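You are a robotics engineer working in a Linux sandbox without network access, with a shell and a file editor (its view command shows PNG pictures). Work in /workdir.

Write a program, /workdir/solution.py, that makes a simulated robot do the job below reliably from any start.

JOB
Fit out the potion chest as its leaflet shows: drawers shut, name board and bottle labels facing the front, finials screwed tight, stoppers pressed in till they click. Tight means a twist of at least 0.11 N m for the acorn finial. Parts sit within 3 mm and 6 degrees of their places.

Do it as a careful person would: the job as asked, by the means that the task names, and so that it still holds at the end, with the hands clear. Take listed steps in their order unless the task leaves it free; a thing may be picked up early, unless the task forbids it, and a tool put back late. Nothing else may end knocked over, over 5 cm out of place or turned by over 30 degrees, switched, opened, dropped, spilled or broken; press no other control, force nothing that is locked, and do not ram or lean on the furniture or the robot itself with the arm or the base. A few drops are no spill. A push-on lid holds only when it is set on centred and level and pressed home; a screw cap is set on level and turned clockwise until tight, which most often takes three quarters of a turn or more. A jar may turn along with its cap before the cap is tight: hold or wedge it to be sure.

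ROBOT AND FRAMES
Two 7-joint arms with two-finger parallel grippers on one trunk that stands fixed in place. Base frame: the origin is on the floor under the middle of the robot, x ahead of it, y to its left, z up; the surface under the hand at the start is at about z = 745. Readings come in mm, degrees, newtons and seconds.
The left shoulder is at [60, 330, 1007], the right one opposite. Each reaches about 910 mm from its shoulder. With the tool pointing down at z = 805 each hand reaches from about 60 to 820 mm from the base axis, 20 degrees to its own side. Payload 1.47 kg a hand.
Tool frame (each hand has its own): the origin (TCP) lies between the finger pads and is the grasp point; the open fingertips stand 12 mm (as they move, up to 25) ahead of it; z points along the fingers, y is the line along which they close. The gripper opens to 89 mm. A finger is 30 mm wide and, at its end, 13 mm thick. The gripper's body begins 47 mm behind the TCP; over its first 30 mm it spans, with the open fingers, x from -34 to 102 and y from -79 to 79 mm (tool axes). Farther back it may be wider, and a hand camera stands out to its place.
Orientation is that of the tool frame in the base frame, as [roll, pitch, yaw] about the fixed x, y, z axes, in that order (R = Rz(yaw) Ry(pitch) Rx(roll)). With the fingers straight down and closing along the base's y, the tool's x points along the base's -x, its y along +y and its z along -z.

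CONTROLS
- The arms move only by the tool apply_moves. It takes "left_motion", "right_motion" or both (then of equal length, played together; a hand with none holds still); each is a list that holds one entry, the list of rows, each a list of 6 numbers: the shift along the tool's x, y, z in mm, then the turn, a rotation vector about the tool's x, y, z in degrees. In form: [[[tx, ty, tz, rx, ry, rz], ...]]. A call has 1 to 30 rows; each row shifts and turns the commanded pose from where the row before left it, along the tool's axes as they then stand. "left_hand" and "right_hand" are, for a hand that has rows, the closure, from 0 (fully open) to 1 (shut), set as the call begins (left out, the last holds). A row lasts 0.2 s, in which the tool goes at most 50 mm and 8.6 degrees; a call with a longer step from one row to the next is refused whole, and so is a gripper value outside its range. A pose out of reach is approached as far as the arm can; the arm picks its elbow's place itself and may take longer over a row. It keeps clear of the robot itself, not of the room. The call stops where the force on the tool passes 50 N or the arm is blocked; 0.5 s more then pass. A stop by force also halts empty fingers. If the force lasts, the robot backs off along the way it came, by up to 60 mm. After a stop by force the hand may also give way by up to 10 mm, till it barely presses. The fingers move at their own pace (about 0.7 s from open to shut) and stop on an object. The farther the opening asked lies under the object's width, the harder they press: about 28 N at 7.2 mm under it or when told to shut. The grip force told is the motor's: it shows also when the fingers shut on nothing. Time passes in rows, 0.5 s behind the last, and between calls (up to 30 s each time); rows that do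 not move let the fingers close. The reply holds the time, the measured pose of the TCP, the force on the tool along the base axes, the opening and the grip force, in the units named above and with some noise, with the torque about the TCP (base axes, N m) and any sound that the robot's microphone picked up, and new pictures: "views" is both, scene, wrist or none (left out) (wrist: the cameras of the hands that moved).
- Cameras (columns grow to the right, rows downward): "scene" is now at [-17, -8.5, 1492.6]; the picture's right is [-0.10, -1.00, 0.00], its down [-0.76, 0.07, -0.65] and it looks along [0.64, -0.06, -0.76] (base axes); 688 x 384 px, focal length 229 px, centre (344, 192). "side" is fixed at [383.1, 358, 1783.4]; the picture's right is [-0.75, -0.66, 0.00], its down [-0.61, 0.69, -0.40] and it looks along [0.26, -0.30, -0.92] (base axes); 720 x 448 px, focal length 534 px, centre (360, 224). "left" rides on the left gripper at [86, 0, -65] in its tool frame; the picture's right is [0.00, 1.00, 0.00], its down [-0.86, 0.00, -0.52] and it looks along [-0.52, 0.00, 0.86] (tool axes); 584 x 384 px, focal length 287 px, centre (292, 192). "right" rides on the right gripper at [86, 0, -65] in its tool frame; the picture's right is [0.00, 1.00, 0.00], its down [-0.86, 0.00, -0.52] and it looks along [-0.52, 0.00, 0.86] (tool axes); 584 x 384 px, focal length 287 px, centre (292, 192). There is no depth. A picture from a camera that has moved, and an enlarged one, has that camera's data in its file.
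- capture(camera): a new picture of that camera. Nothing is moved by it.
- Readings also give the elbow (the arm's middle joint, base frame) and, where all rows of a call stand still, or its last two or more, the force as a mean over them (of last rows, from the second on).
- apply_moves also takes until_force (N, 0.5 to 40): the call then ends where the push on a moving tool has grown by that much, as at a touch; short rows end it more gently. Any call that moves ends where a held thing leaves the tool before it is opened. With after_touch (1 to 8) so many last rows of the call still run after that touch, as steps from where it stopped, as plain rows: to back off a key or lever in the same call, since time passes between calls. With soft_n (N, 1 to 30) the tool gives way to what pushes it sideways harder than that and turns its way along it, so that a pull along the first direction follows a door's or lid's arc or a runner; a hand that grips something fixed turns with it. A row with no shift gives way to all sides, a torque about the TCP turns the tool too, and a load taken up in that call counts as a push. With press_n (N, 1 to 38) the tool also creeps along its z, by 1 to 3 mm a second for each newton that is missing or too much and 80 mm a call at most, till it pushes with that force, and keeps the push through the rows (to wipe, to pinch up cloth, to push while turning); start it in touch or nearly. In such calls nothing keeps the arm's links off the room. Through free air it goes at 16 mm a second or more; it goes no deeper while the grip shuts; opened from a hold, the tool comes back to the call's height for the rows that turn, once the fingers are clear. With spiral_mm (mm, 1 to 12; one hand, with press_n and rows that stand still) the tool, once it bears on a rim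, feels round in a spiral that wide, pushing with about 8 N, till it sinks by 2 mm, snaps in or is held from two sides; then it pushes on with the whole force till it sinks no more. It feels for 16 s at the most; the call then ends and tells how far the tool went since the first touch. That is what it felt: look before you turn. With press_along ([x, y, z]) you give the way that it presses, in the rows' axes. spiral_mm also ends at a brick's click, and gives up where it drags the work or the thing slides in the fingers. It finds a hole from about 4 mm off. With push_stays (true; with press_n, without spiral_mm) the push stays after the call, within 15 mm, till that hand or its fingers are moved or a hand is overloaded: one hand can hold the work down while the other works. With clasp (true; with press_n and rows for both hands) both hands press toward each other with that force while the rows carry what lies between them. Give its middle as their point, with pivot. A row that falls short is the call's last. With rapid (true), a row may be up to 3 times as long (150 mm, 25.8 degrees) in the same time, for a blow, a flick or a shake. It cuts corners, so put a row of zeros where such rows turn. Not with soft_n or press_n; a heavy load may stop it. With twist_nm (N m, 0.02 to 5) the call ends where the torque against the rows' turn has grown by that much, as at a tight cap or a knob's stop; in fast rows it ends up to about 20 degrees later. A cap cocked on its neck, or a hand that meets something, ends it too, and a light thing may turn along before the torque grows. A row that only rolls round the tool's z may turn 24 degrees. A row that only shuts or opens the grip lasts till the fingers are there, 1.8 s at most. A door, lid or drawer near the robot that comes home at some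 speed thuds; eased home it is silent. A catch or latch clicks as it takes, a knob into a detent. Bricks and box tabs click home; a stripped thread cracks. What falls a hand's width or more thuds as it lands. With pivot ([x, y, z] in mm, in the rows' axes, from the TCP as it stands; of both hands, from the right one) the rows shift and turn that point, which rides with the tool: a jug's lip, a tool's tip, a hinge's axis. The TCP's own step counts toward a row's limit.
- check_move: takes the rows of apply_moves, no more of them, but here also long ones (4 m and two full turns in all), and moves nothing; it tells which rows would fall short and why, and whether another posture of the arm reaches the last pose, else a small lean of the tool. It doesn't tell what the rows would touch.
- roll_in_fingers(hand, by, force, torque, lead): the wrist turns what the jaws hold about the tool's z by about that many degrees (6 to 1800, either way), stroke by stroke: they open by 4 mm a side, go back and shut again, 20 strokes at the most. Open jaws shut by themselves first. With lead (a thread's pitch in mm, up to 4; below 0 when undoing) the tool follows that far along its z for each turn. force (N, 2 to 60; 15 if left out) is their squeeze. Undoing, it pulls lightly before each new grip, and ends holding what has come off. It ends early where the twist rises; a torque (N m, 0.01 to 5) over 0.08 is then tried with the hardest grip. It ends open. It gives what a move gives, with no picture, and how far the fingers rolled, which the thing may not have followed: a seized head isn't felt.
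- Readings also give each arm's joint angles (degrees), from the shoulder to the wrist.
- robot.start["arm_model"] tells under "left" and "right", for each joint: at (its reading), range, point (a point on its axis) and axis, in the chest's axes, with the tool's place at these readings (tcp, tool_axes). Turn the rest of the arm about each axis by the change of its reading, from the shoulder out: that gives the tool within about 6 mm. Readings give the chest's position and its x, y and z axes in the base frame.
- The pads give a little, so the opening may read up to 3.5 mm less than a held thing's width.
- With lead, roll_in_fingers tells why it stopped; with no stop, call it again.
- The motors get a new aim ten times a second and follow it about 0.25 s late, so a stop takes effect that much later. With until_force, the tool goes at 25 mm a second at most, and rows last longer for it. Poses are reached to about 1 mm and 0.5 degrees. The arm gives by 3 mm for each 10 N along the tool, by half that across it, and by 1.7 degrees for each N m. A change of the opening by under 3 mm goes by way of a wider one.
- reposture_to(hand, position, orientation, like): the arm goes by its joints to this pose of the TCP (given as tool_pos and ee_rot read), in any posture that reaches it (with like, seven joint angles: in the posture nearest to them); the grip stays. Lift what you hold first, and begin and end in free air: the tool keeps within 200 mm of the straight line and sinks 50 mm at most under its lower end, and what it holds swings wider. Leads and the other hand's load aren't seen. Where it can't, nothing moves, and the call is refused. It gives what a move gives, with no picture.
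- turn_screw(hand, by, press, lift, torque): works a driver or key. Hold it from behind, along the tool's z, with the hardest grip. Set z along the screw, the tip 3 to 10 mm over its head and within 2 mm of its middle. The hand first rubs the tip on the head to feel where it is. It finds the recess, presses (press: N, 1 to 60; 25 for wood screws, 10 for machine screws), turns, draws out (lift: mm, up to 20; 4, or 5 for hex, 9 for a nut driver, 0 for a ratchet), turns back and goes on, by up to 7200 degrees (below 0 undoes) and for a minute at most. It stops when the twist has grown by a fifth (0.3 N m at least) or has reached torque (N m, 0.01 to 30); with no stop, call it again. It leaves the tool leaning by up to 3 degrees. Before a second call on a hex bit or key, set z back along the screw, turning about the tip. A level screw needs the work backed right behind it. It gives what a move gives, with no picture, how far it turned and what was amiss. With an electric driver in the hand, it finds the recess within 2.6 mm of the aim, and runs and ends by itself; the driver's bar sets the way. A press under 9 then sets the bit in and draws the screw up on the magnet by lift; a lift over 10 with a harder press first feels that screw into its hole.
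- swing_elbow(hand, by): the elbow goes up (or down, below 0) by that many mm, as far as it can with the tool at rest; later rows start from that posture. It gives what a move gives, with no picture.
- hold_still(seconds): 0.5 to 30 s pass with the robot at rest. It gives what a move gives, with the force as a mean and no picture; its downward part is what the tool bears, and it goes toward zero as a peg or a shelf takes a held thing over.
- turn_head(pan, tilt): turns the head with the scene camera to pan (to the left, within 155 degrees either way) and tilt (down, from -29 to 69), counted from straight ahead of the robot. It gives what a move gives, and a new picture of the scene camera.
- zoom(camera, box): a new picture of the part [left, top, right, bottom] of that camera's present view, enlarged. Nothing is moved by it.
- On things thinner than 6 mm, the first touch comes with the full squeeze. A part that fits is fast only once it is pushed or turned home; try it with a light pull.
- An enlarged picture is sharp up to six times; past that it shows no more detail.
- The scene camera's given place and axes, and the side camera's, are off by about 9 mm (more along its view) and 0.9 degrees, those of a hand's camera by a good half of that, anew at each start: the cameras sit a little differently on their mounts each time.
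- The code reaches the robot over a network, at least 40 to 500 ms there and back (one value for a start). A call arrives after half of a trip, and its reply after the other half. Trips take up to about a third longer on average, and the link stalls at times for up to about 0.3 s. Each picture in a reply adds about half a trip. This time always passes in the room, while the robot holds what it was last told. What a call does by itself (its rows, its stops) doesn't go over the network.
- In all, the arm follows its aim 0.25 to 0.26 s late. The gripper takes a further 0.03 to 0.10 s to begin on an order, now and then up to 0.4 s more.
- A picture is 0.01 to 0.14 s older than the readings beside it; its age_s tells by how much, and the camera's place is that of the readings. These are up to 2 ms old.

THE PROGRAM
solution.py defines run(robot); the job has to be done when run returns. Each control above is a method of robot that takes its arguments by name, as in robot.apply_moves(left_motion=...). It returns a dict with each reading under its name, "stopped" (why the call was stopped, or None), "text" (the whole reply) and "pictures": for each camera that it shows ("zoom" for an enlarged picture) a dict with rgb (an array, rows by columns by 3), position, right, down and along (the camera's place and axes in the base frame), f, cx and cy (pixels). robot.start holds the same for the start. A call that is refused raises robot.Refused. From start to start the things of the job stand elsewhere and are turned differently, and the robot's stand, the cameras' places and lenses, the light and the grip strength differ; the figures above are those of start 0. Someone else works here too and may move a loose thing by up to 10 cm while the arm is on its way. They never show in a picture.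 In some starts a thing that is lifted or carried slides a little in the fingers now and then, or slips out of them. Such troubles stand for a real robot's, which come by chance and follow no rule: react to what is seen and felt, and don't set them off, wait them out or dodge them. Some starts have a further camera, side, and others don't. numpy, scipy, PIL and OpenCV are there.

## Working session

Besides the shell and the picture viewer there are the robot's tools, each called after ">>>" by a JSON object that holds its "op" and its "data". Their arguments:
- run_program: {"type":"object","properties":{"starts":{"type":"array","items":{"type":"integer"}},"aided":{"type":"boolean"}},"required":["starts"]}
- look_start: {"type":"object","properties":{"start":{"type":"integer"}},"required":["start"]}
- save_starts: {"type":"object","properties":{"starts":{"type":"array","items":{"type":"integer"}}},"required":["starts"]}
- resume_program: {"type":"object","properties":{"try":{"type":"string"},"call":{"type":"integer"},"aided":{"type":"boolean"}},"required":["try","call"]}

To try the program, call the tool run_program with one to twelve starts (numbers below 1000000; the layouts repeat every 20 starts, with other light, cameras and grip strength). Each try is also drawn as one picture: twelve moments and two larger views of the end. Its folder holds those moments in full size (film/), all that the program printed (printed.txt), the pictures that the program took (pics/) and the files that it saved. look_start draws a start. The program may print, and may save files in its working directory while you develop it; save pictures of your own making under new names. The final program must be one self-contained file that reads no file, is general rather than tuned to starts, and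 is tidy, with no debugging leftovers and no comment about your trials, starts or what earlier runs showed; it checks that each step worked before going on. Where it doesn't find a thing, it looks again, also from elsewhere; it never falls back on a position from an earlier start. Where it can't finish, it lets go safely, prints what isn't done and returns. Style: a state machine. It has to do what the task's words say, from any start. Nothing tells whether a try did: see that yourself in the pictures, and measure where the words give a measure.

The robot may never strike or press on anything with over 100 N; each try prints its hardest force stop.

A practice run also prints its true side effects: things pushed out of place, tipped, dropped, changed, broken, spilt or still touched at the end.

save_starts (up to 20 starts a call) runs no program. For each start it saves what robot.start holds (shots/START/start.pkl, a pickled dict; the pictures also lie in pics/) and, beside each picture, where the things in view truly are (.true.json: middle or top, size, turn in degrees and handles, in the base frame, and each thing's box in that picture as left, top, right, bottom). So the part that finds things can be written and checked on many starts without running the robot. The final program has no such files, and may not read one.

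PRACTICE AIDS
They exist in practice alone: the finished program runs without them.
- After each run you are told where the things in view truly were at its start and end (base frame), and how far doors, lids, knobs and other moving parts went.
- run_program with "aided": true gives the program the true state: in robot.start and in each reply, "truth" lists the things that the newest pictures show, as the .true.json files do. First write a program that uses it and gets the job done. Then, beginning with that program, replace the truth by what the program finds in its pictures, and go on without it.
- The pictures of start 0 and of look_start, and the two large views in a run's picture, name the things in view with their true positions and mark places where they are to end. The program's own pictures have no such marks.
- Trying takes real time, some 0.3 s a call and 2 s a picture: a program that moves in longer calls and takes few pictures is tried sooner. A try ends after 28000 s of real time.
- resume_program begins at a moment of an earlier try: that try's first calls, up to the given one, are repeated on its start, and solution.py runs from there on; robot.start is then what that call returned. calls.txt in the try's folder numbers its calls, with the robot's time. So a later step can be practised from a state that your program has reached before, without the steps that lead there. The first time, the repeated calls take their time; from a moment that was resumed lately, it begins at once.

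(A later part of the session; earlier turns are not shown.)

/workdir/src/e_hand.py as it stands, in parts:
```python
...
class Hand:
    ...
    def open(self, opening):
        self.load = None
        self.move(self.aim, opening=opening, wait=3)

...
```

>>> {"op": "run_program", "data": {"starts": [200,202,203,205,206,207,209,211,212,214,215,218]}}

```text
start 200: the program ran to its end; ended at 1354 s after 515 calls; force stops 0; side effects: none; picture: runs/043_start200/film.png
truly, at the start (base frame, mm): potion chest middle [683.0, -133.0, 854.0], turned -87.0 degrees; pink chest drawer middle [469.0, 152.0, 773.0], turned -87.0 degrees; cream chest drawer middle [473.0, 57.0, 773.0], turned -87.0 degrees; blue chest drawer middle [464.0, 247.0, 773.0], turned -87.0 degrees; potions name board middle [701.0, 158.0, 783.0], turned -87.0 degrees; purple potion bottle middle [600.0, 183.0, 789.0], turned -62.0 degrees; teal potion bottle middle [628.0, 115.0, 789.0], turned -117.0 degrees; orange potion bottle middle [621.0, 255.0, 789.0], turned -102.0 degrees; red potion bottle middle [567.0, 88.0, 789.0], turned 34.0 degrees; acorn finial middle [609.0, 41.0, 770.0], turned 110.0 degrees; acorn finial middle [677.0, 37.0, 770.0], turned 93.0 degrees; cork stopper middle [441.0, -55.0, 770.0], turned 93.0 degrees; cork stopper middle [444.0, -115.0, 770.0], turned 93.0 degrees; cork stopper middle [447.0, -175.0, 770.0], turned 93.0 degrees; cork stopper middle [450.0, -234.0, 770.0], turned 93.0 degrees; chest project board middle [574.0, 2.0, 755.0], turned -87.0 degrees
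truly, at the end (base frame, mm): potion chest middle [585.0, -139.0, 854.0], turned -89.0 degrees; pink chest drawer middle [575.0, -73.0, 789.0], turned -89.0 degrees; cream chest drawer middle [576.0, -139.0, 789.0], turned -89.0 degrees; blue chest drawer middle [577.0, -205.0, 789.0], turned -89.0 degrees; potions name board middle [622.0, -139.0, 931.0], turned -89.0 degrees; purple potion bottle middle [569.0, -65.0, 853.0], turned -89.0 degrees; teal potion bottle middle [569.0, -114.0, 853.0], turned -89.0 degrees; orange potion bottle middle [570.0, -164.0, 853.0], turned -89.0 degrees; red potion bottle middle [572.0, -214.0, 853.0], turned -89.0 degrees; acorn finial middle [621.0, -41.0, 961.0], turned 77.0 degrees; acorn finial middle [624.0, -236.0, 961.0], turned 84.0 degrees; cork stopper middle [569.0, -114.0, 892.0], turned -120.0 degrees; cork stopper middle [570.0, -164.0, 892.0], turned -139.0 degrees; cork stopper middle [572.0, -214.0, 892.0], turned -154.0 degrees; cork stopper middle [569.0, -65.0, 892.0], turned -126.0 degrees; sign letter a middle [437.0, 647.0, 751.0], turned -70.0 degrees
the chest is fitted out

start 202: the program ran to its end; ended at 1309 s after 505 calls; force stops 0; side effects: none; picture: runs/043_start202/film.png
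truly, at the start (base frame, mm): potion chest middle [517.0, -213.0, 854.0], turned 116.0 degrees; pink chest drawer middle [302.0, 90.0, 773.0], turned -90.0 degrees; cream chest drawer middle [302.0, -5.0, 773.0], turned -90.0 degrees; blue chest drawer middle [302.0, 185.0, 773.0], turned -90.0 degrees; potions name board middle [534.0, 86.0, 783.0], turned -90.0 degrees; purple potion bottle middle [442.0, 123.0, 789.0], turned -15.0 degrees; teal potion bottle middle [459.0, 45.0, 789.0], turned -120.0 degrees; orange potion bottle middle [459.0, 185.0, 789.0], turned -105.0 degrees; red potion bottle middle [394.0, 35.0, 789.0], turned -70.0 degrees; acorn finial middle [429.0, -35.0, 770.0], turned 90.0 degrees; acorn finial middle [504.0, -34.0, 770.0], turned 90.0 degrees; cork stopper middle [264.0, -115.0, 770.0], turned 90.0 degrees; cork stopper middle [264.0, -175.0, 770.0], turned 90.0 degrees; cork stopper middle [264.0, -235.0, 770.0], turned 90.0 degrees; cork stopper middle [264.0, -295.0, 770.0], turned 90.0 degrees; chest leaflet middle [697.0, 205.0, 878.0], turned -94.0 degrees
truly, at the end (base frame, mm): potion chest middle [504.0, -204.0, 854.0], turned -92.0 degrees; pink chest drawer middle [498.0, -137.0, 789.0], turned -92.0 degrees; cream chest drawer middle [495.0, -203.0, 789.0], turned -92.0 degrees; blue chest drawer middle [493.0, -269.0, 789.0], turned -92.0 degrees; potions name board middle [542.0, -205.0, 931.0], turned -92.0 degrees; purple potion bottle middle [493.0, -128.0, 853.0], turned -92.0 degrees; teal potion bottle middle [490.0, -178.0, 853.0], turned -92.0 degrees; orange potion bottle middle [488.0, -227.0, 853.0], turned -91.0 degrees; red potion bottle middle [486.0, -278.0, 853.0], turned -92.0 degrees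; acorn finial middle [546.0, -108.0, 961.0], turned 90.0 degrees; acorn finial middle [538.0, -303.0, 961.0], turned 55.0 degrees; cork stopper middle [490.0, -178.0, 892.0], turned -174.0 degrees; cork stopper middle [493.0, -128.0, 892.0], turned 6.0 degrees; cork stopper middle [488.0, -227.0, 892.0], turned -169.0 degrees; cork stopper middle [486.0, -278.0, 892.0], turned -136.0 degrees; purple t-shirt middle [431.0, -538.0, 783.0]
the chest is fitted out

start 203: the program ran to its end; ended at 1340 s after 507 calls; force stops 0; side effects: none; picture: runs/043_start203/film.png
truly, at the start (base frame, mm): potion chest middle [574.0, -281.0, 854.0], turned -88.0 degrees; pink chest drawer middle [366.0, 8.0, 773.0], turned -88.0 degrees; cream chest drawer middle [368.0, -87.0, 773.0], turned -88.0 degrees; blue chest drawer middle [363.0, 103.0, 773.0], turned -88.0 degrees; potions name board middle [598.0, 10.0, 783.0], turned -88.0 degrees; purple potion bottle middle [495.0, 24.0, 789.0], turned 154.0 degrees; teal potion bottle middle [524.0, -32.0, 789.0], turned -118.0 degrees; orange potion bottle middle [520.0, 108.0, 789.0], turned -103.0 degrees; red potion bottle middle [460.0, -44.0, 789.0], turned -68.0 degrees; acorn finial middle [509.0, -125.0, 770.0], turned -73.0 degrees; acorn finial middle [572.0, -111.0, 770.0], turned 92.0 degrees; cork stopper middle [334.0, -198.0, 770.0], turned 92.0 degrees; cork stopper middle [336.0, -258.0, 770.0], turned 92.0 degrees; cork stopper middle [337.0, -318.0, 770.0], turned 92.0 degrees; cork stopper middle [339.0, -378.0, 770.0], turned 92.0 degrees; folded green t-shirt middle [457.0, 305.0, 776.0], turned -89.0 degrees
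truly, at the end (base frame, mm): potion chest middle [573.0, -280.0, 854.0], turned -89.0 degrees; pink chest drawer middle [563.0, -214.0, 789.0], turned -88.0 degrees; cream chest drawer middle [565.0, -280.0, 789.0], turned -89.0 degrees; blue chest drawer middle [566.0, -347.0, 789.0], turned -89.0 degrees; potions name board middle [612.0, -279.0, 931.0], turned -89.0 degrees; purple potion bottle middle [557.0, -205.0, 853.0], turned -89.0 degrees; teal potion bottle middle [559.0, -256.0, 853.0], turned -90.0 degrees; orange potion bottle middle [559.0, -305.0, 853.0], turned -88.0 degrees; red potion bottle middle [561.0, -355.0, 853.0], turned -90.0 degrees; acorn finial middle [609.0, -182.0, 961.0], turned -105.0 degrees; acorn finial middle [614.0, -377.0, 961.0], turned 169.0 degrees; cork stopper middle [557.0, -205.0, 892.0], turned -121.0 degrees; cork stopper middle [559.0, -256.0, 892.0], turned -89.0 degrees; cork stopper middle [559.0, -305.0, 892.0], turned -102.0 degrees; cork stopper middle [561.0, -355.0, 892.0], turned -96.0 degrees; sign letter a middle [337.0, 497.0, 751.0], turned -70.0 degrees
align: the red bottle slipped out of the fingers
the chest is fitted out

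start 205: the program ran to its end; ended at 1257 s after 450 calls; force stops 0; side effects: none; picture: runs/043_start205/film.png
truly, at the start (base frame, mm): potion chest middle [566.0, -179.0, 854.0], turned -88.0 degrees; pink chest drawer middle [356.0, 110.0, 773.0], turned -88.0 degrees; cream chest drawer middle [359.0, 15.0, 773.0], turned -88.0 degrees; blue chest drawer middle [353.0, 205.0, 773.0], turned -88.0 degrees; potions name board middle [588.0, 112.0, 783.0], turned -88.0 degrees; purple potion bottle middle [506.0, 147.0, 789.0], turned -130.0 degrees; teal potion bottle middle [515.0, 70.0, 789.0], turned -118.0 degrees; orange potion bottle middle [510.0, 210.0, 789.0], turned -103.0 degrees; red potion bottle middle [450.0, 58.0, 789.0], turned -68.0 degrees; acorn finial middle [487.0, -11.0, 770.0], turned 92.0 degrees; acorn finial middle [562.0, -9.0, 770.0], turned 92.0 degrees; cork stopper middle [325.0, -97.0, 770.0], turned 92.0 degrees; cork stopper middle [327.0, -157.0, 770.0], turned 92.0 degrees; cork stopper middle [329.0, -216.0, 770.0], turned 92.0 degrees; cork stopper middle [331.0, -276.0, 770.0], turned 92.0 degrees; chest project board middle [458.0, -42.0, 755.0], turned -88.0 degrees
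truly, at the end (base frame, mm): potion chest middle [570.0, -178.0, 854.0], turned -89.0 degrees; pink chest drawer middle [559.0, -112.0, 789.0], turned -88.0 degrees; cream chest drawer middle [561.0, -178.0, 789.0], turned -89.0 degrees; blue chest drawer middle [563.0, -245.0, 789.0], turned -89.0 degrees; potions name board middle [608.0, -177.0, 931.0], turned -89.0 degrees; purple potion bottle middle [553.0, -104.0, 853.0], turned -88.0 degrees; teal potion bottle middle [554.0, -154.0, 853.0], turned -90.0 degrees; orange potion bottle middle [556.0, -203.0, 853.0], turned -87.0 degrees; red potion bottle middle [557.0, -253.0, 853.0], turned -89.0 degrees; acorn finial middle [605.0, -80.0, 961.0], turned 84.0 degrees; acorn finial middle [610.0, -275.0, 961.0], turned 41.0 degrees; cork stopper middle [556.0, -203.0, 892.0], turned -139.0 degrees; cork stopper middle [553.0, -104.0, 892.0], turned -122.0 degrees; cork stopper middle [554.0, -154.0, 892.0], turned -123.0 degrees; cork stopper middle [557.0, -253.0, 892.0], turned -102.0 degrees; purple t-shirt middle [481.0, -538.0, 783.0]
the chest is fitted out

start 206: the program ran to its end; ended at 1555 s after 545 calls; force stops 0; side effects: none; picture: runs/043_start206/film.png
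truly, at the start (base frame, mm): potion chest middle [580.0, -139.0, 854.0], turned 5.0 degrees; pink chest drawer middle [369.0, 165.0, 773.0], turned -90.0 degrees; cream chest drawer middle [369.0, 70.0, 773.0], turned -90.0 degrees; blue chest drawer middle [369.0, 260.0, 773.0], turned -90.0 degrees; potions name board middle [602.0, 160.0, 783.0], turned -90.0 degrees; purple potion bottle middle [495.0, 175.0, 789.0], turned 68.0 degrees; teal potion bottle middle [527.0, 120.0, 789.0], turned -120.0 degrees; orange potion bottle middle [527.0, 260.0, 789.0], turned -105.0 degrees; red potion bottle middle [462.0, 110.0, 789.0], turned -70.0 degrees; acorn finial middle [497.0, 40.0, 770.0], turned 90.0 degrees; acorn finial middle [560.0, 35.0, 770.0], turned -4.0 degrees; cork stopper middle [332.0, -40.0, 770.0], turned 90.0 degrees; cork stopper middle [332.0, -100.0, 770.0], turned 90.0 degrees; cork stopper middle [332.0, -160.0, 770.0], turned 90.0 degrees; cork stopper middle [332.0, -220.0, 770.0], turned 90.0 degrees; chest project board middle [467.0, 10.0, 755.0], turned -90.0 degrees
truly, at the end (base frame, mm): potion chest middle [571.0, -133.0, 854.0], turned -89.0 degrees; pink chest drawer middle [562.0, -67.0, 789.0], turned -89.0 degrees; cream chest drawer middle [563.0, -133.0, 789.0], turned -89.0 degrees; blue chest drawer middle [564.0, -199.0, 789.0], turned -89.0 degrees; potions name board middle [610.0, -133.0, 931.0], turned -89.0 degrees; purple potion bottle middle [557.0, -58.0, 853.0], turned -93.0 degrees; teal potion bottle middle [557.0, -108.0, 853.0], turned -90.0 degrees; orange potion bottle middle [557.0, -157.0, 853.0], turned -88.0 degrees; red potion bottle middle [558.0, -207.0, 853.0], turned -89.0 degrees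; acorn finial middle [611.0, -230.0, 961.0], turned 85.0 degrees; acorn finial middle [608.0, -35.0, 961.0], turned -44.0 degrees; cork stopper middle [557.0, -58.0, 892.0], turned -125.0 degrees; cork stopper middle [557.0, -157.0, 892.0], turned -132.0 degrees; cork stopper middle [557.0, -108.0, 892.0], turned -120.0 degrees; cork stopper middle [558.0, -207.0, 892.0], turned -110.0 degrees; folded green t-shirt middle [457.0, 455.0, 776.0], turned -89.0 degrees
grasp: the pink drawer is not between the fingers
the chest is fitted out

start 207: the program ran to its end; ended at 1354 s after 517 calls; force stops 0; side effects: none; picture: runs/043_start207/film.png
truly, at the start (base frame, mm): potion chest middle [571.0, -238.0, 854.0], turned 163.0 degrees; pink chest drawer middle [378.0, 42.0, 773.0], turned -92.0 degrees; cream chest drawer middle [376.0, -67.0, 773.0], turned 104.0 degrees; blue chest drawer middle [394.0, 123.0, 773.0], turned -76.0 degrees; potions name board middle [611.0, 29.0, 783.0], turned -92.0 degrees; purple potion bottle middle [512.0, 63.0, 789.0], turned -67.0 degrees; teal potion bottle middle [534.0, -8.0, 789.0], turned -122.0 degrees; orange potion bottle middle [539.0, 132.0, 789.0], turned -107.0 degrees; red potion bottle middle [469.0, -16.0, 789.0], turned -72.0 degrees; acorn finial middle [511.0, -79.0, 770.0], turned 126.0 degrees; acorn finial middle [576.0, -90.0, 770.0], turned 88.0 degrees; cork stopper middle [333.0, -161.0, 770.0], turned 88.0 degrees; cork stopper middle [331.0, -221.0, 770.0], turned 88.0 degrees; cork stopper middle [329.0, -281.0, 770.0], turned 88.0 degrees; cork stopper middle [327.0, -341.0, 770.0], turned 88.0 degrees; chest project board middle [470.0, -116.0, 755.0], turned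 -92.0 degrees
truly, at the end (base frame, mm): potion chest middle [537.0, -260.0, 854.0], turned -108.0 degrees; pink chest drawer middle [549.0, -194.0, 789.0], turned -108.0 degrees; cream chest drawer middle [529.0, -257.0, 789.0], turned -108.0 degrees; blue chest drawer middle [508.0, -320.0, 789.0], turned -108.0 degrees; potions name board middle [573.0, -272.0, 931.0], turned -108.0 degrees; purple potion bottle middle [546.0, -184.0, 853.0], turned -109.0 degrees; teal potion bottle middle [531.0, -232.0, 853.0], turned -109.0 degrees; orange potion bottle middle [516.0, -278.0, 853.0], turned -108.0 degrees; red potion bottle middle [499.0, -326.0, 853.0], turned -109.0 degrees; acorn finial middle [604.0, -179.0, 961.0], turned 95.0 degrees; acorn finial middle [542.0, -364.0, 961.0], turned 72.0 degrees; cork stopper middle [531.0, -232.0, 892.0], turned -158.0 degrees; cork stopper middle [546.0, -184.0, 892.0], turned -149.0 degrees; cork stopper middle [516.0, -278.0, 892.0], turned -126.0 degrees; cork stopper middle [499.0, -326.0, 892.0], turned -127.0 degrees; sign letter a middle [337.0, 547.0, 751.0], turned -70.0 degrees
the chest is fitted out

start 209: the program ran to its end; ended at 1206 s after 460 calls; force stops 0; side effects: none; picture: runs/043_start209/film.png
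truly, at the start (base frame, mm): potion chest middle [568.0, -196.0, 854.0], turned -88.0 degrees; pink chest drawer middle [359.0, 93.0, 773.0], turned -88.0 degrees; cream chest drawer middle [362.0, -2.0, 773.0], turned -88.0 degrees; blue chest drawer middle [357.0, 188.0, 773.0], turned -88.0 degrees; potions name board middle [592.0, 95.0, 783.0], turned -88.0 degrees; purple potion bottle middle [491.0, 122.0, 789.0], turned -63.0 degrees; teal potion bottle middle [518.0, 53.0, 789.0], turned -118.0 degrees; orange potion bottle middle [514.0, 193.0, 789.0], turned -103.0 degrees; red potion bottle middle [451.0, 60.0, 789.0], turned 119.0 degrees; acorn finial middle [503.0, -42.0, 770.0], turned -163.0 degrees; acorn finial middle [565.0, -26.0, 770.0], turned 92.0 degrees; cork stopper middle [328.0, -113.0, 770.0], turned 92.0 degrees; cork stopper middle [329.0, -173.0, 770.0], turned 92.0 degrees; cork stopper middle [331.0, -233.0, 770.0], turned 92.0 degrees; cork stopper middle [332.0, -293.0, 770.0], turned 92.0 degrees; chest project board middle [461.0, -59.0, 755.0], turned -88.0 degrees
truly, at the end (base frame, mm): potion chest middle [569.0, -195.0, 854.0], turned -88.0 degrees; pink chest drawer middle [559.0, -129.0, 789.0], turned -88.0 degrees; cream chest drawer middle [561.0, -195.0, 789.0], turned -88.0 degrees; blue chest drawer middle [562.0, -261.0, 789.0], turned -88.0 degrees; potions name board middle [608.0, -194.0, 931.0], turned -88.0 degrees; purple potion bottle middle [553.0, -120.0, 853.0], turned -89.0 degrees; teal potion bottle middle [555.0, -170.0, 853.0], turned -90.0 degrees; orange potion bottle middle [556.0, -220.0, 853.0], turned -86.0 degrees; red potion bottle middle [557.0, -270.0, 853.0], turned -89.0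 degrees; acorn finial middle [605.0, -96.0, 961.0], turned 175.0 degrees; acorn finial middle [610.0, -291.0, 961.0], turned 38.0 degrees; cork stopper middle [553.0, -120.0, 892.0], turned -136.0 degrees; cork stopper middle [556.0, -220.0, 892.0], turned -138.0 degrees; cork stopper middle [555.0, -170.0, 892.0], turned -104.0 degrees; cork stopper middle [557.0, -270.0, 892.0], turned -110.0 degrees; purple t-shirt middle [481.0, -538.0, 783.0]
the chest is fitted out

start 211: the program ran to its end; ended at 1278 s after 505 calls; force stops 0; side effects: none; picture: runs/043_start211/film.png
truly, at the start (base frame, mm): potion chest middle [518.0, -237.0, 854.0], turned -90.0 degrees; pink chest drawer middle [315.0, 57.0, 773.0], turned -90.0 degrees; cream chest drawer middle [316.0, -38.0, 773.0], turned -90.0 degrees; blue chest drawer middle [337.0, 167.0, 773.0], turned 131.0 degrees; potions name board middle [548.0, 54.0, 783.0], turned -90.0 degrees; purple potion bottle middle [448.0, 83.0, 789.0], turned -65.0 degrees; teal potion bottle middle [473.0, 13.0, 789.0], turned -120.0 degrees; orange potion bottle middle [487.0, 156.0, 789.0], turned 94.0 degrees; red potion bottle middle [408.0, 2.0, 789.0], turned -70.0 degrees; acorn finial middle [444.0, -67.0, 770.0], turned 90.0 degrees; acorn finial middle [507.0, -60.0, 770.0], turned -160.0 degrees; cork stopper middle [279.0, -149.0, 770.0], turned 90.0 degrees; cork stopper middle [280.0, -209.0, 770.0], turned 90.0 degrees; cork stopper middle [280.0, -269.0, 770.0], turned 90.0 degrees; cork stopper middle [281.0, -329.0, 770.0], turned 90.0 degrees; chest project board middle [414.0, -97.0, 755.0], turned -90.0 degrees
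truly, at the end (base frame, mm): potion chest middle [523.0, -237.0, 854.0], turned -89.0 degrees; pink chest drawer middle [513.0, -171.0, 789.0], turned -89.0 degrees; cream chest drawer middle [514.0, -237.0, 789.0], turned -89.0 degrees; blue chest drawer middle [515.0, -303.0, 789.0], turned -90.0 degrees; potions name board middle [561.0, -236.0, 931.0], turned -89.0 degrees; purple potion bottle middle [507.0, -162.0, 853.0], turned -89.0 degrees; teal potion bottle middle [508.0, -212.0, 853.0], turned -91.0 degrees; orange potion bottle middle [509.0, -262.0, 853.0], turned -88.0 degrees; red potion bottle middle [510.0, -311.0, 853.0], turned -91.0 degrees; acorn finial middle [559.0, -139.0, 961.0], turned 84.0 degrees; acorn finial middle [562.0, -334.0, 961.0], turned 71.0 degrees; cork stopper middle [507.0, -162.0, 892.0], turned -97.0 degrees; cork stopper middle [508.0, -212.0, 892.0], turned -116.0 degrees; cork stopper middle [509.0, -262.0, 892.0], turned -136.0 degrees; cork stopper middle [510.0, -311.0, 892.0], turned -115.0 degrees; purple t-shirt middle [431.0, -588.0, 783.0]
align: the purple bottle's stopper slipped out of the fingers
the chest is fitted out

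start 212: the program ran to its end; ended at 1313 s after 509 calls; force stops 0; side effects: none; picture: runs/043_start212/film.png
truly, at the start (base frame, mm): potion chest middle [613.0, -232.0, 854.0], turned -90.0 degrees; pink chest drawer middle [411.0, 62.0, 773.0], turned -90.0 degrees; cream chest drawer middle [412.0, -33.0, 773.0], turned -90.0 degrees; blue chest drawer middle [411.0, 157.0, 773.0], turned -90.0 degrees; potions name board middle [644.0, 58.0, 783.0], turned -90.0 degrees; purple potion bottle middle [544.0, 88.0, 789.0], turned -65.0 degrees; teal potion bottle middle [584.0, 34.0, 789.0], turned 105.0 degrees; orange potion bottle middle [569.0, 158.0, 789.0], turned -105.0 degrees; red potion bottle middle [504.0, 8.0, 789.0], turned -70.0 degrees; acorn finial middle [540.0, -62.0, 770.0], turned 90.0 degrees; acorn finial middle [624.0, -78.0, 770.0], turned 47.0 degrees; cork stopper middle [375.0, -143.0, 770.0], turned 90.0 degrees; cork stopper middle [375.0, -203.0, 770.0], turned 90.0 degrees; cork stopper middle [375.0, -263.0, 770.0], turned 90.0 degrees; cork stopper middle [376.0, -323.0, 770.0], turned 90.0 degrees; chest project board middle [510.0, -92.0, 755.0], turned -90.0 degrees
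truly, at the end (base frame, mm): potion chest middle [612.0, -247.0, 854.0], turned -90.0 degrees; pink chest drawer middle [603.0, -180.0, 789.0], turned -90.0 degrees; cream chest drawer middle [604.0, -247.0, 789.0], turned -90.0 degrees; blue chest drawer middle [604.0, -312.0, 789.0], turned -90.0 degrees; potions name board middle [650.0, -246.0, 931.0], turned -90.0 degrees; purple potion bottle middle [598.0, -171.0, 853.0], turned -90.0 degrees; teal potion bottle middle [597.0, -222.0, 853.0], turned -90.0 degrees; orange potion bottle middle [598.0, -271.0, 853.0], turned -89.0 degrees; red potion bottle middle [598.0, -321.0, 853.0], turned -90.0 degrees; acorn finial middle [650.0, -149.0, 961.0], turned 141.0 degrees; acorn finial middle [651.0, -344.0, 961.0], turned -116.0 degrees; cork stopper middle [597.0, -222.0, 892.0], turned -123.0 degrees; cork stopper middle [598.0, -171.0, 892.0], turned -121.0 degrees; cork stopper middle [598.0, -271.0, 892.0], turned -108.0 degrees; cork stopper middle [598.0, -321.0, 892.0], turned -105.0 degrees; sign letter a middle [387.0, 547.0, 751.0], turned -70.0 degrees
the chest is fitted out

start 214: the program ran to its end; ended at 1275 s after 524 calls; force stops 0; side effects: none; picture: runs/043_start214/film.png
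truly, at the start (base frame, mm): potion chest middle [520.0, -230.0, 854.0], turned -90.0 degrees; pink chest drawer middle [319.0, 65.0, 773.0], turned -90.0 degrees; cream chest drawer middle [335.0, -34.0, 773.0], turned 157.0 degrees; blue chest drawer middle [319.0, 160.0, 773.0], turned -90.0 degrees; potions name board middle [552.0, 60.0, 783.0], turned -90.0 degrees; purple potion bottle middle [445.0, 93.0, 789.0], turned 165.0 degrees; teal potion bottle middle [477.0, 20.0, 789.0], turned -120.0 degrees; orange potion bottle middle [477.0, 160.0, 789.0], turned -105.0 degrees; red potion bottle middle [422.0, -1.0, 789.0], turned 19.0 degrees; acorn finial middle [447.0, -60.0, 770.0], turned 90.0 degrees; acorn finial middle [513.0, -44.0, 770.0], turned 131.0 degrees; cork stopper middle [282.0, -140.0, 770.0], turned 90.0 degrees; cork stopper middle [282.0, -200.0, 770.0], turned 90.0 degrees; cork stopper middle [282.0, -260.0, 770.0], turned 90.0 degrees; cork stopper middle [282.0, -320.0, 770.0], turned 90.0 degrees; chest project board middle [417.0, -90.0, 755.0], turned -90.0 degrees
truly, at the end (base frame, mm): potion chest middle [521.0, -227.0, 854.0], turned -93.0 degrees; pink chest drawer middle [515.0, -161.0, 789.0], turned -93.0 degrees; cream chest drawer middle [512.0, -227.0, 789.0], turned -93.0 degrees; blue chest drawer middle [509.0, -293.0, 789.0], turned -93.0 degrees; potions name board middle [559.0, -230.0, 931.0], turned -93.0 degrees; purple potion bottle middle [510.0, -151.0, 853.0], turned -96.0 degrees; teal potion bottle middle [507.0, -202.0, 853.0], turned -94.0 degrees; orange potion bottle middle [505.0, -251.0, 853.0], turned -91.0 degrees; red potion bottle middle [503.0, -301.0, 853.0], turned -93.0 degrees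; acorn finial middle [563.0, -131.0, 961.0], turned 80.0 degrees; acorn finial middle [554.0, -326.0, 961.0], turned 123.0 degrees; cork stopper middle [510.0, -151.0, 892.0], turned -137.0 degrees; cork stopper middle [507.0, -202.0, 892.0], turned -141.0 degrees; cork stopper middle [505.0, -251.0, 892.0], turned -153.0 degrees; cork stopper middle [503.0, -301.0, 892.0], turned -145.0 degrees; purple t-shirt middle [431.0, -588.0, 783.0]
the chest is fitted out

start 215: the program ran to its end; ended at 1424 s after 518 calls; force stops 0; side effects: none; picture: runs/043_start215/film.png
truly, at the start (base frame, mm): potion chest middle [621.0, -204.0, 854.0], turned -91.0 degrees; pink chest drawer middle [425.0, 94.0, 773.0], turned -91.0 degrees; cream chest drawer middle [424.0, -1.0, 773.0], turned -91.0 degrees; blue chest drawer middle [454.0, 205.0, 773.0], turned 176.0 degrees; potions name board middle [658.0, 85.0, 783.0], turned -91.0 degrees; purple potion bottle middle [558.0, 117.0, 789.0], turned -66.0 degrees; teal potion bottle middle [582.0, 47.0, 789.0], turned -121.0 degrees; orange potion bottle middle [584.0, 187.0, 789.0], turned -106.0 degrees; red potion bottle middle [517.0, 38.0, 789.0], turned -71.0 degrees; acorn finial middle [551.0, -33.0, 770.0], turned 89.0 degrees; acorn finial middle [626.0, -34.0, 770.0], turned 89.0 degrees; cork stopper middle [384.0, -110.0, 770.0], turned 89.0 degrees; cork stopper middle [383.0, -170.0, 770.0], turned 89.0 degrees; cork stopper middle [382.0, -230.0, 770.0], turned 89.0 degrees; cork stopper middle [381.0, -290.0, 770.0], turned 89.0 degrees; folded green t-shirt middle [507.0, 406.0, 776.0], turned -89.0 degrees
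truly, at the end (base frame, mm): potion chest middle [623.0, -204.0, 854.0], turned -92.0 degrees; pink chest drawer middle [616.0, -138.0, 789.0], turned -92.0 degrees; cream chest drawer middle [614.0, -203.0, 789.0], turned -92.0 degrees; blue chest drawer middle [613.0, -269.0, 789.0], turned -92.0 degrees; potions name board middle [661.0, -205.0, 931.0], turned -92.0 degrees; purple potion bottle middle [610.0, -128.0, 853.0], turned -92.0 degrees; teal potion bottle middle [610.0, -179.0, 853.0], turned -92.0 degrees; orange potion bottle middle [608.0, -228.0, 853.0], turned -91.0 degrees; red potion bottle middle [607.0, -278.0, 853.0], turned -91.0 degrees; acorn finial middle [664.0, -107.0, 961.0], turned 65.0 degrees; acorn finial middle [658.0, -302.0, 961.0], turned 67.0 degrees; cork stopper middle [610.0, -128.0, 892.0], turned -134.0 degrees; cork stopper middle [610.0, -179.0, 892.0], turned -116.0 degrees; cork stopper middle [608.0, -228.0, 892.0], turned -137.0 degrees; cork stopper middle [607.0, -278.0, 892.0], turned -111.0 degrees; sign letter a middle [387.0, 597.0, 751.0], turned -70.0 degrees
check: the orange bottle does not sit in its place
the chest is fitted out

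start 218: the program ran to its end; ended at 1327 s after 516 calls; force stops 0; side effects: none; picture: runs/043_start218/film.png
truly, at the start (base frame, mm): potion chest middle [622.0, -79.0, 854.0], turned 161.0 degrees; pink chest drawer middle [429.0, 199.0, 773.0], turned -91.0 degrees; cream chest drawer middle [428.0, 104.0, 773.0], turned -91.0 degrees; blue chest drawer middle [429.0, 294.0, 773.0], turned -91.0 degrees; potions name board middle [661.0, 192.0, 783.0], turned -91.0 degrees; purple potion bottle middle [561.0, 223.0, 789.0], turned -66.0 degrees; teal potion bottle middle [586.0, 153.0, 789.0], turned -121.0 degrees; orange potion bottle middle [587.0, 293.0, 789.0], turned -106.0 degrees; red potion bottle middle [521.0, 143.0, 789.0], turned -71.0 degrees; acorn finial middle [575.0, 57.0, 770.0], turned -147.0 degrees; acorn finial middle [644.0, 62.0, 770.0], turned 86.0 degrees; cork stopper middle [389.0, -6.0, 770.0], turned 89.0 degrees; cork stopper middle [389.0, -66.0, 770.0], turned 89.0 degrees; cork stopper middle [388.0, -126.0, 770.0], turned 89.0 degrees; cork stopper middle [387.0, -186.0, 770.0], turned 89.0 degrees; chest project board middle [525.0, 43.0, 755.0], turned -91.0 degrees
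truly, at the end (base frame, mm): potion chest middle [581.0, -117.0, 854.0], turned -91.0 degrees; pink chest drawer middle [574.0, -51.0, 789.0], turned -91.0 degrees; cream chest drawer middle [572.0, -118.0, 789.0], turned -91.0 degrees; blue chest drawer middle [571.0, -183.0, 789.0], turned -91.0 degrees; potions name board middle [619.0, -118.0, 931.0], turned -91.0 degrees; purple potion bottle middle [568.0, -42.0, 853.0], turned -92.0 degrees; teal potion bottle middle [567.0, -92.0, 853.0], turned -92.0 degrees; orange potion bottle middle [566.0, -142.0, 853.0], turned -90.0 degrees; red potion bottle middle [565.0, -192.0, 853.0], turned -91.0 degrees; acorn finial middle [617.0, -215.0, 961.0], turned -144.0 degrees; acorn finial middle [621.0, -21.0, 961.0], turned 81.0 degrees; cork stopper middle [567.0, -92.0, 892.0], turned -159.0 degrees; cork stopper middle [568.0, -42.0, 892.0], turned -162.0 degrees; cork stopper middle [566.0, -142.0, 892.0], turned -143.0 degrees; cork stopper middle [565.0, -192.0, 892.0], turned -142.0 degrees; folded green t-shirt middle [507.0, 505.0, 776.0], turned -89.0 degrees
the chest is fitted out
```

```bash
cd /workdir; ls runs/043_start203 runs/043_start203/film | head -40; cat tmp/res.py 2>/dev/null | head -5; ls tmp/*.py | tr '\n' ' ' | sed 's#tmp/##g'; grep -n -i "roll_in" runs/043_start203/calls.txt | head; head -c 600 runs/043_start203/calls.txt
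```

```text
runs/043_start203:
calls.txt
film
film.png
pics
printed.txt
solution.py

runs/043_start203/film:
00_0s.png
01_44s.png
02_98s.png
03_142s.png
04_207s.png
05_297s.png
06_405s.png
07_566s.png
08_871s.png
09_1020s.png
10_1195s.png
11_1340s.png
arm.py ba.py ba2.py base.py dev.py devmain.py e1.py e2.py e3.py e_now.py ed.py exp.py expmain.py final_v1.py fitchest.py fitcol.py fitparts.py force.py holds.py lay.py lib.py loose.py mock.py mont.py pfit.py pic.py rect.py regen.py replay.py resmain.py resume.py sc.py sfm.py stress.py stress2.py t1.py t10.py t11.py t12.py t13.py t14.py t15.py t16.py t17.py t18.py t19.py t2.py t20.py t21.py t22.py t23.py t24.py t25.py t26.py t27.py t28.py t29.py t3.py t30.py t31.py t32.py t33.py t34.py t35.py t36.py t37.py t38.py t39.py t4.py t40.py t41.py t42.py t43.py t44.py t45.py t5.py t50.py t51.py t52.py t53.py t54.py t55.py t56.py t57.py t58.py t59.py t6.py t60.py t7.py t7b.py t8.py t9.py tplan.py v1.py v2.py v3.py v4.py v5.py v6.py v7.py 218:218 518.1 s roll_in_fingers
219:219 566.3 s roll_in_fingers
220:220 613.9 s roll_in_fingers
221:221 633.8 s roll_in_fingers
250:250 728.1 s roll_in_fingers
251:251 777.2 s roll_in_fingers
252:252 826.3 s roll_in_fingers
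253:253 840.7 s roll_in_fingers
254:254 860.1 s roll_in_fingers
1 1.8 s reposture_to
2 2.6 s apply_moves
3 4.5 s reposture_to
4 5.3 s apply_moves
5 17.1 s reposture_to
6 18.6 s reposture_to
7 20.8 s apply_moves
8 23.2 s reposture_to
9 24.0 s apply_moves
10 28.0 s apply_moves
11 31.0 s apply_moves
12 31.8 s apply_moves
13 33.8 s apply_moves
14 35.9 s apply_moves
15 37.7 s reposture_to
16 39.6 s reposture_to
17 41.8 s apply_moves
18 44.1 s reposture_to
19 45.0 s apply_moves
20 48.9 s apply_moves
21 51.9 s apply_moves
22 52.7 s apply_moves
23 54.7 s apply_moves
24 56.7 s apply_moves
25 58.3 s reposture_to
26 59.2 s apply_moves
27 61.2 s reposture_to
28 62.0 s
```

View /workdir/runs/043_start203/film.png

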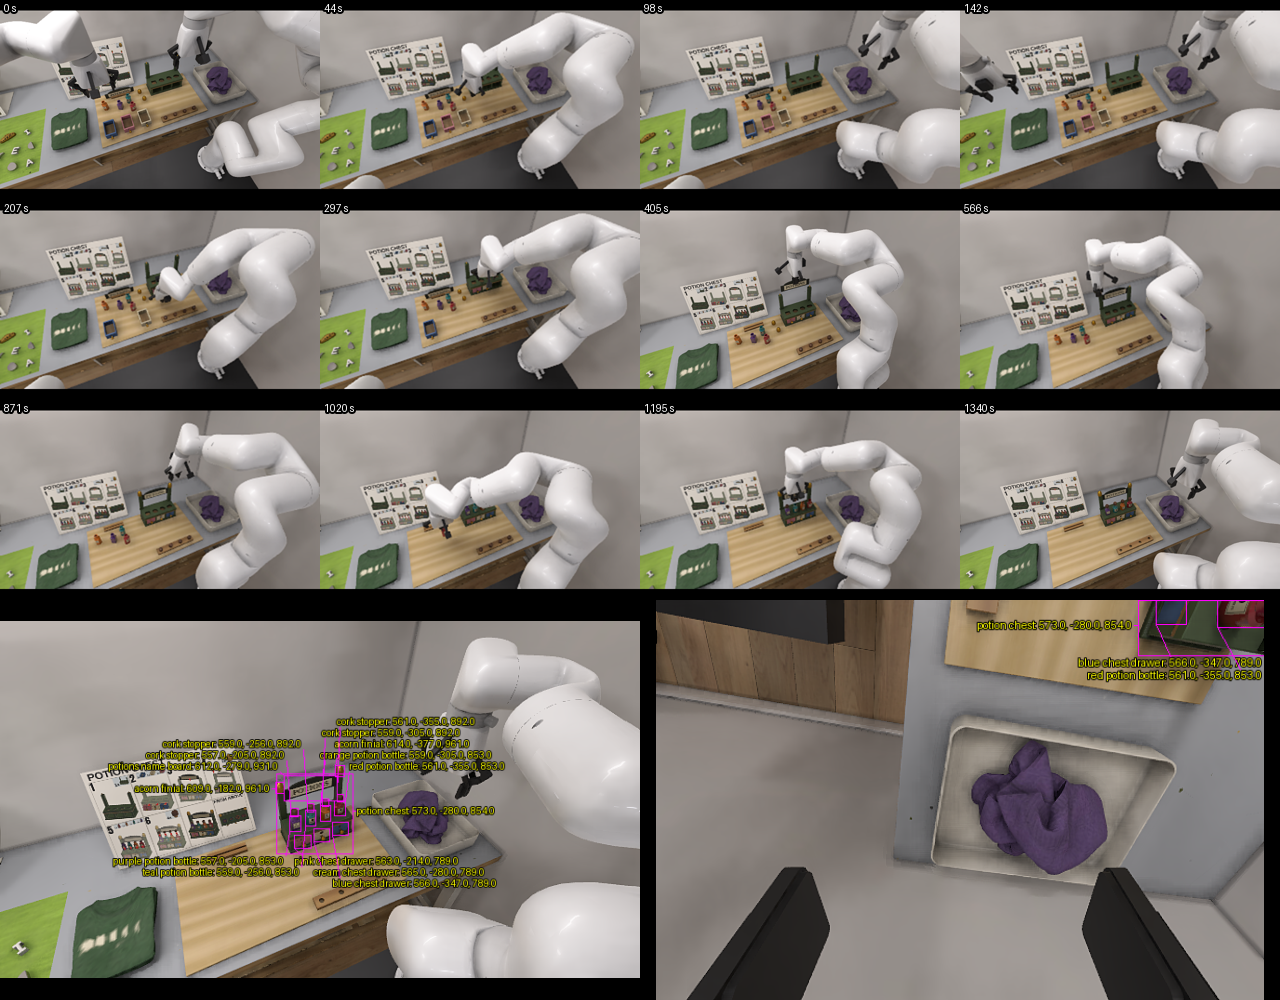

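```bash
cd /workdir/tmp; cat > verify.py <<'EOF'
"End truth (x y z yaw), in the order chest, 3 drawers, name board, 4 bottles, 2 finials, 4 corks"
import numpy as np,sys
def check(name,txt):
    a=np.array(txt.split(),float).reshape(15,4);c=a[0];t=np.radians(c[3])
    R=np.array([[np.cos(t),np.sin(t)],[-np.sin(t),np.cos(t)]])
    rel=np.c_[(a[1:,:2]-c[:2])@R.T,a[1:,2]-c[2]]
    want=[(-66.25,-8.5,-65),(0,-8.5,-65),(66.25,-8.5,-65),(0,38,77)]+[(x,-14.2,-1) for x in(-75,-25,25,75)]+[(-97.5,38,107),(97.5,38,107)]+[(x,-14.2,38) for x in(-75,-25,25,75)]
    rel[8:10]=rel[8:10][np.argsort(rel[8:10,0])];rel[10:]=rel[10:][np.argsort(rel[10:,0])]
    d=np.linalg.norm(rel-want,axis=1);ang=np.abs((a[1:9,3]-c[3]+180)%360-180)
    print(name,'worst mm %.1f (part %d)'%(d.max(),d.argmax()),'worst dz %.0f'%np.abs(rel-want)[:,2].max(),'worst deg %.0f (part %d)'%(ang.max(),ang.argmax()))
for line in open(sys.argv[1]):
    if line.strip(): n,t=line.split(':');check(n,t)
EOF
cat > end043.txt <<'EOF'
200: 585 -139 854 -89 575 -73 789 -89 576 -139 789 -89 577 -205 789 -89 622 -139 931 -89 569 -65 853 -89 569 -114 853 -89 570 -164 853 -89 572 -214 853 -89 621 -41 961 0 624 -236 961 0 569 -114 892 0 570 -164 892 0 572 -214 892 0 569 -65 892 0
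202: 504 -204 854 -92 498 -137 789 -92 495 -203 789 -92 493 -269 789 -92 542 -205 931 -92 493 -128 853 -92 490 -178 853 -92 488 -227 853 -91 486 -278 853 -92 546 -108 961 0 538 -303 961 0 490 -178 892 0 493 -128 892 0 488 -227 892 0 486 -278 892 0
203: 573 -280 854 -89 563 -214 789 -88 565 -280 789 -89 566 -347 789 -89 612 -279 931 -89 557 -205 853 -89 559 -256 853 -90 559 -305 853 -88 561 -355 853 -90 609 -182 961 0 614 -377 961 0 557 -205 892 0 559 -256 892 0 559 -305 892 0 561 -355 892 0
205: 570 -178 854 -89 559 -112 789 -88 561 -178 789 -89 563 -245 789 -89 608 -177 931 -89 553 -104 853 -88 554 -154 853 -90 556 -203 853 -87 557 -253 853 -89 605 -80 961 0 610 -275 961 0 556 -203 892 0 553 -104 892 0 554 -154 892 0 557 -253 892 0
206: 571 -133 854 -89 562 -67 789 -89 563 -133 789 -89 564 -199 789 -89 610 -133 931 -89 557 -58 853 -93 557 -108 853 -90 557 -157 853 -88 558 -207 853 -89 611 -230 961 0 608 -35 961 0 557 -58 892 0 557 -157 892 0 557 -108 892 0 558 -207 892 0
207: 537 -260 854 -108 549 -194 789 -108 529 -257 789 -108 508 -320 789 -108 573 -272 931 -108 546 -184 853 -109 531 -232 853 -109 516 -278 853 -108 499 -326 853 -109 604 -179 961 0 542 -364 961 0 531 -232 892 0 546 -184 892 0 516 -278 892 0 499 -326 892 0
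209: 569 -195 854 -88 559 -129 789 -88 561 -195 789 -88 562 -261 789 -88 608 -194 931 -88 553 -120 853 -89 555 -170 853 -90 556 -220 853 -86 557 -270 853 -89 605 -96 961 0 610 -291 961 0 553 -120 892 0 556 -220 892 0 555 -170 892 0 557 -270 892 0
211: 523 -237 854 -89 513 -171 789 -89 514 -237 789 -89 515 -303 789 -90 561 -236 931 -89 507 -162 853 -89 508 -212 853 -91 509 -262 853 -88 510 -311 853 -91 559 -139 961 0 562 -334 961 0 507 -162 892 0 508 -212 892 0 509 -262 892 0 510 -311 892 0
212: 612 -247 854 -90 603 -180 789 -90 604 -247 789 -90 604 -312 789 -90 650 -246 931 -90 598 -171 853 -90 597 -222 853 -90 598 -271 853 -89 598 -321 853 -90 650 -149 961 0 651 -344 961 0 597 -222 892 0 598 -171 892 0 598 -271 892 0 598 -321 892 0
214: 521 -227 854 -93 515 -161 789 -93 512 -227 789 -93 509 -293 789 -93 559 -230 931 -93 510 -151 853 -96 507 -202 853 -94 505 -251 853 -91 503 -301 853 -93 563 -131 961 0 554 -326 961 0 510 -151 892 0 507 -202 892 0 505 -251 892 0 503 -301 892 0
215: 623 -204 854 -92 616 -138 789 -92 614 -203 789 -92 613 -269 789 -92 661 -205 931 -92 610 -128 853 -92 610 -179 853 -92 608 -228 853 -91 607 -278 853 -91 664 -107 961 0 658 -302 961 0 610 -128 892 0 610 -179 892 0 608 -228 892 0 607 -278 892 0
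218: 581 -117 854 -91 574 -51 789 -91 572 -118 789 -91 571 -183 789 -91 619 -118 931 -91 568 -42 853 -92 567 -92 853 -92 566 -142 853 -90 565 -192 853 -91 617 -215 961 0 621 -21 961 0 567 -92 892 0 568 -42 892 0 566 -142 892 0 565 -192 892 0
EOF
python verify.py end043.txt; cd ../runs; python - <<'EOF'
import glob,cv2,numpy as np,os
ims=[]
for d in sorted(glob.glob('043_start*')):
    fs=sorted([f for f in glob.glob(d+'/pics/*.png') if f.endswith(('_left.png','_right.png'))],key=lambda f:int(os.path.basename(f).split('_')[0]))
    im=cv2.imread(fs[-1])[20:300,130:470].copy();cv2.putText(im,d[-3:],(5,20),0,0.7,(0,0,255),2);ims.append(im)
cv2.imwrite('../tmp/m.png',np.vstack([np.hstack(ims[i:i+4]) for i in(0,4,8)]))
EOF
```

```text
200 worst mm 1.4 (part 5) worst dz 0 worst deg 0 (part 0)
202 worst mm 1.8 (part 6) worst dz 0 worst deg 1 (part 6)
203 worst mm 1.3 (part 9) worst dz 0 worst deg 1 (part 0)
205 worst mm 1.7 (part 4) worst dz 0 worst deg 2 (part 6)
206 worst mm 1.5 (part 4) worst dz 0 worst deg 4 (part 4)
207 worst mm 1.6 (part 7) worst dz 0 worst deg 1 (part 4)
209 worst mm 1.4 (part 8) worst dz 0 worst deg 2 (part 5)
211 worst mm 1.2 (part 7) worst dz 0 worst deg 2 (part 5)
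212 worst mm 1.3 (part 2) worst dz 0 worst deg 1 (part 6)
214 worst mm 1.3 (part 5) worst dz 0 worst deg 3 (part 4)
215 worst mm 1.5 (part 4) worst dz 0 worst deg 1 (part 6)
218 worst mm 1.3 (part 1) worst dz 0 worst deg 1 (part 4)
```

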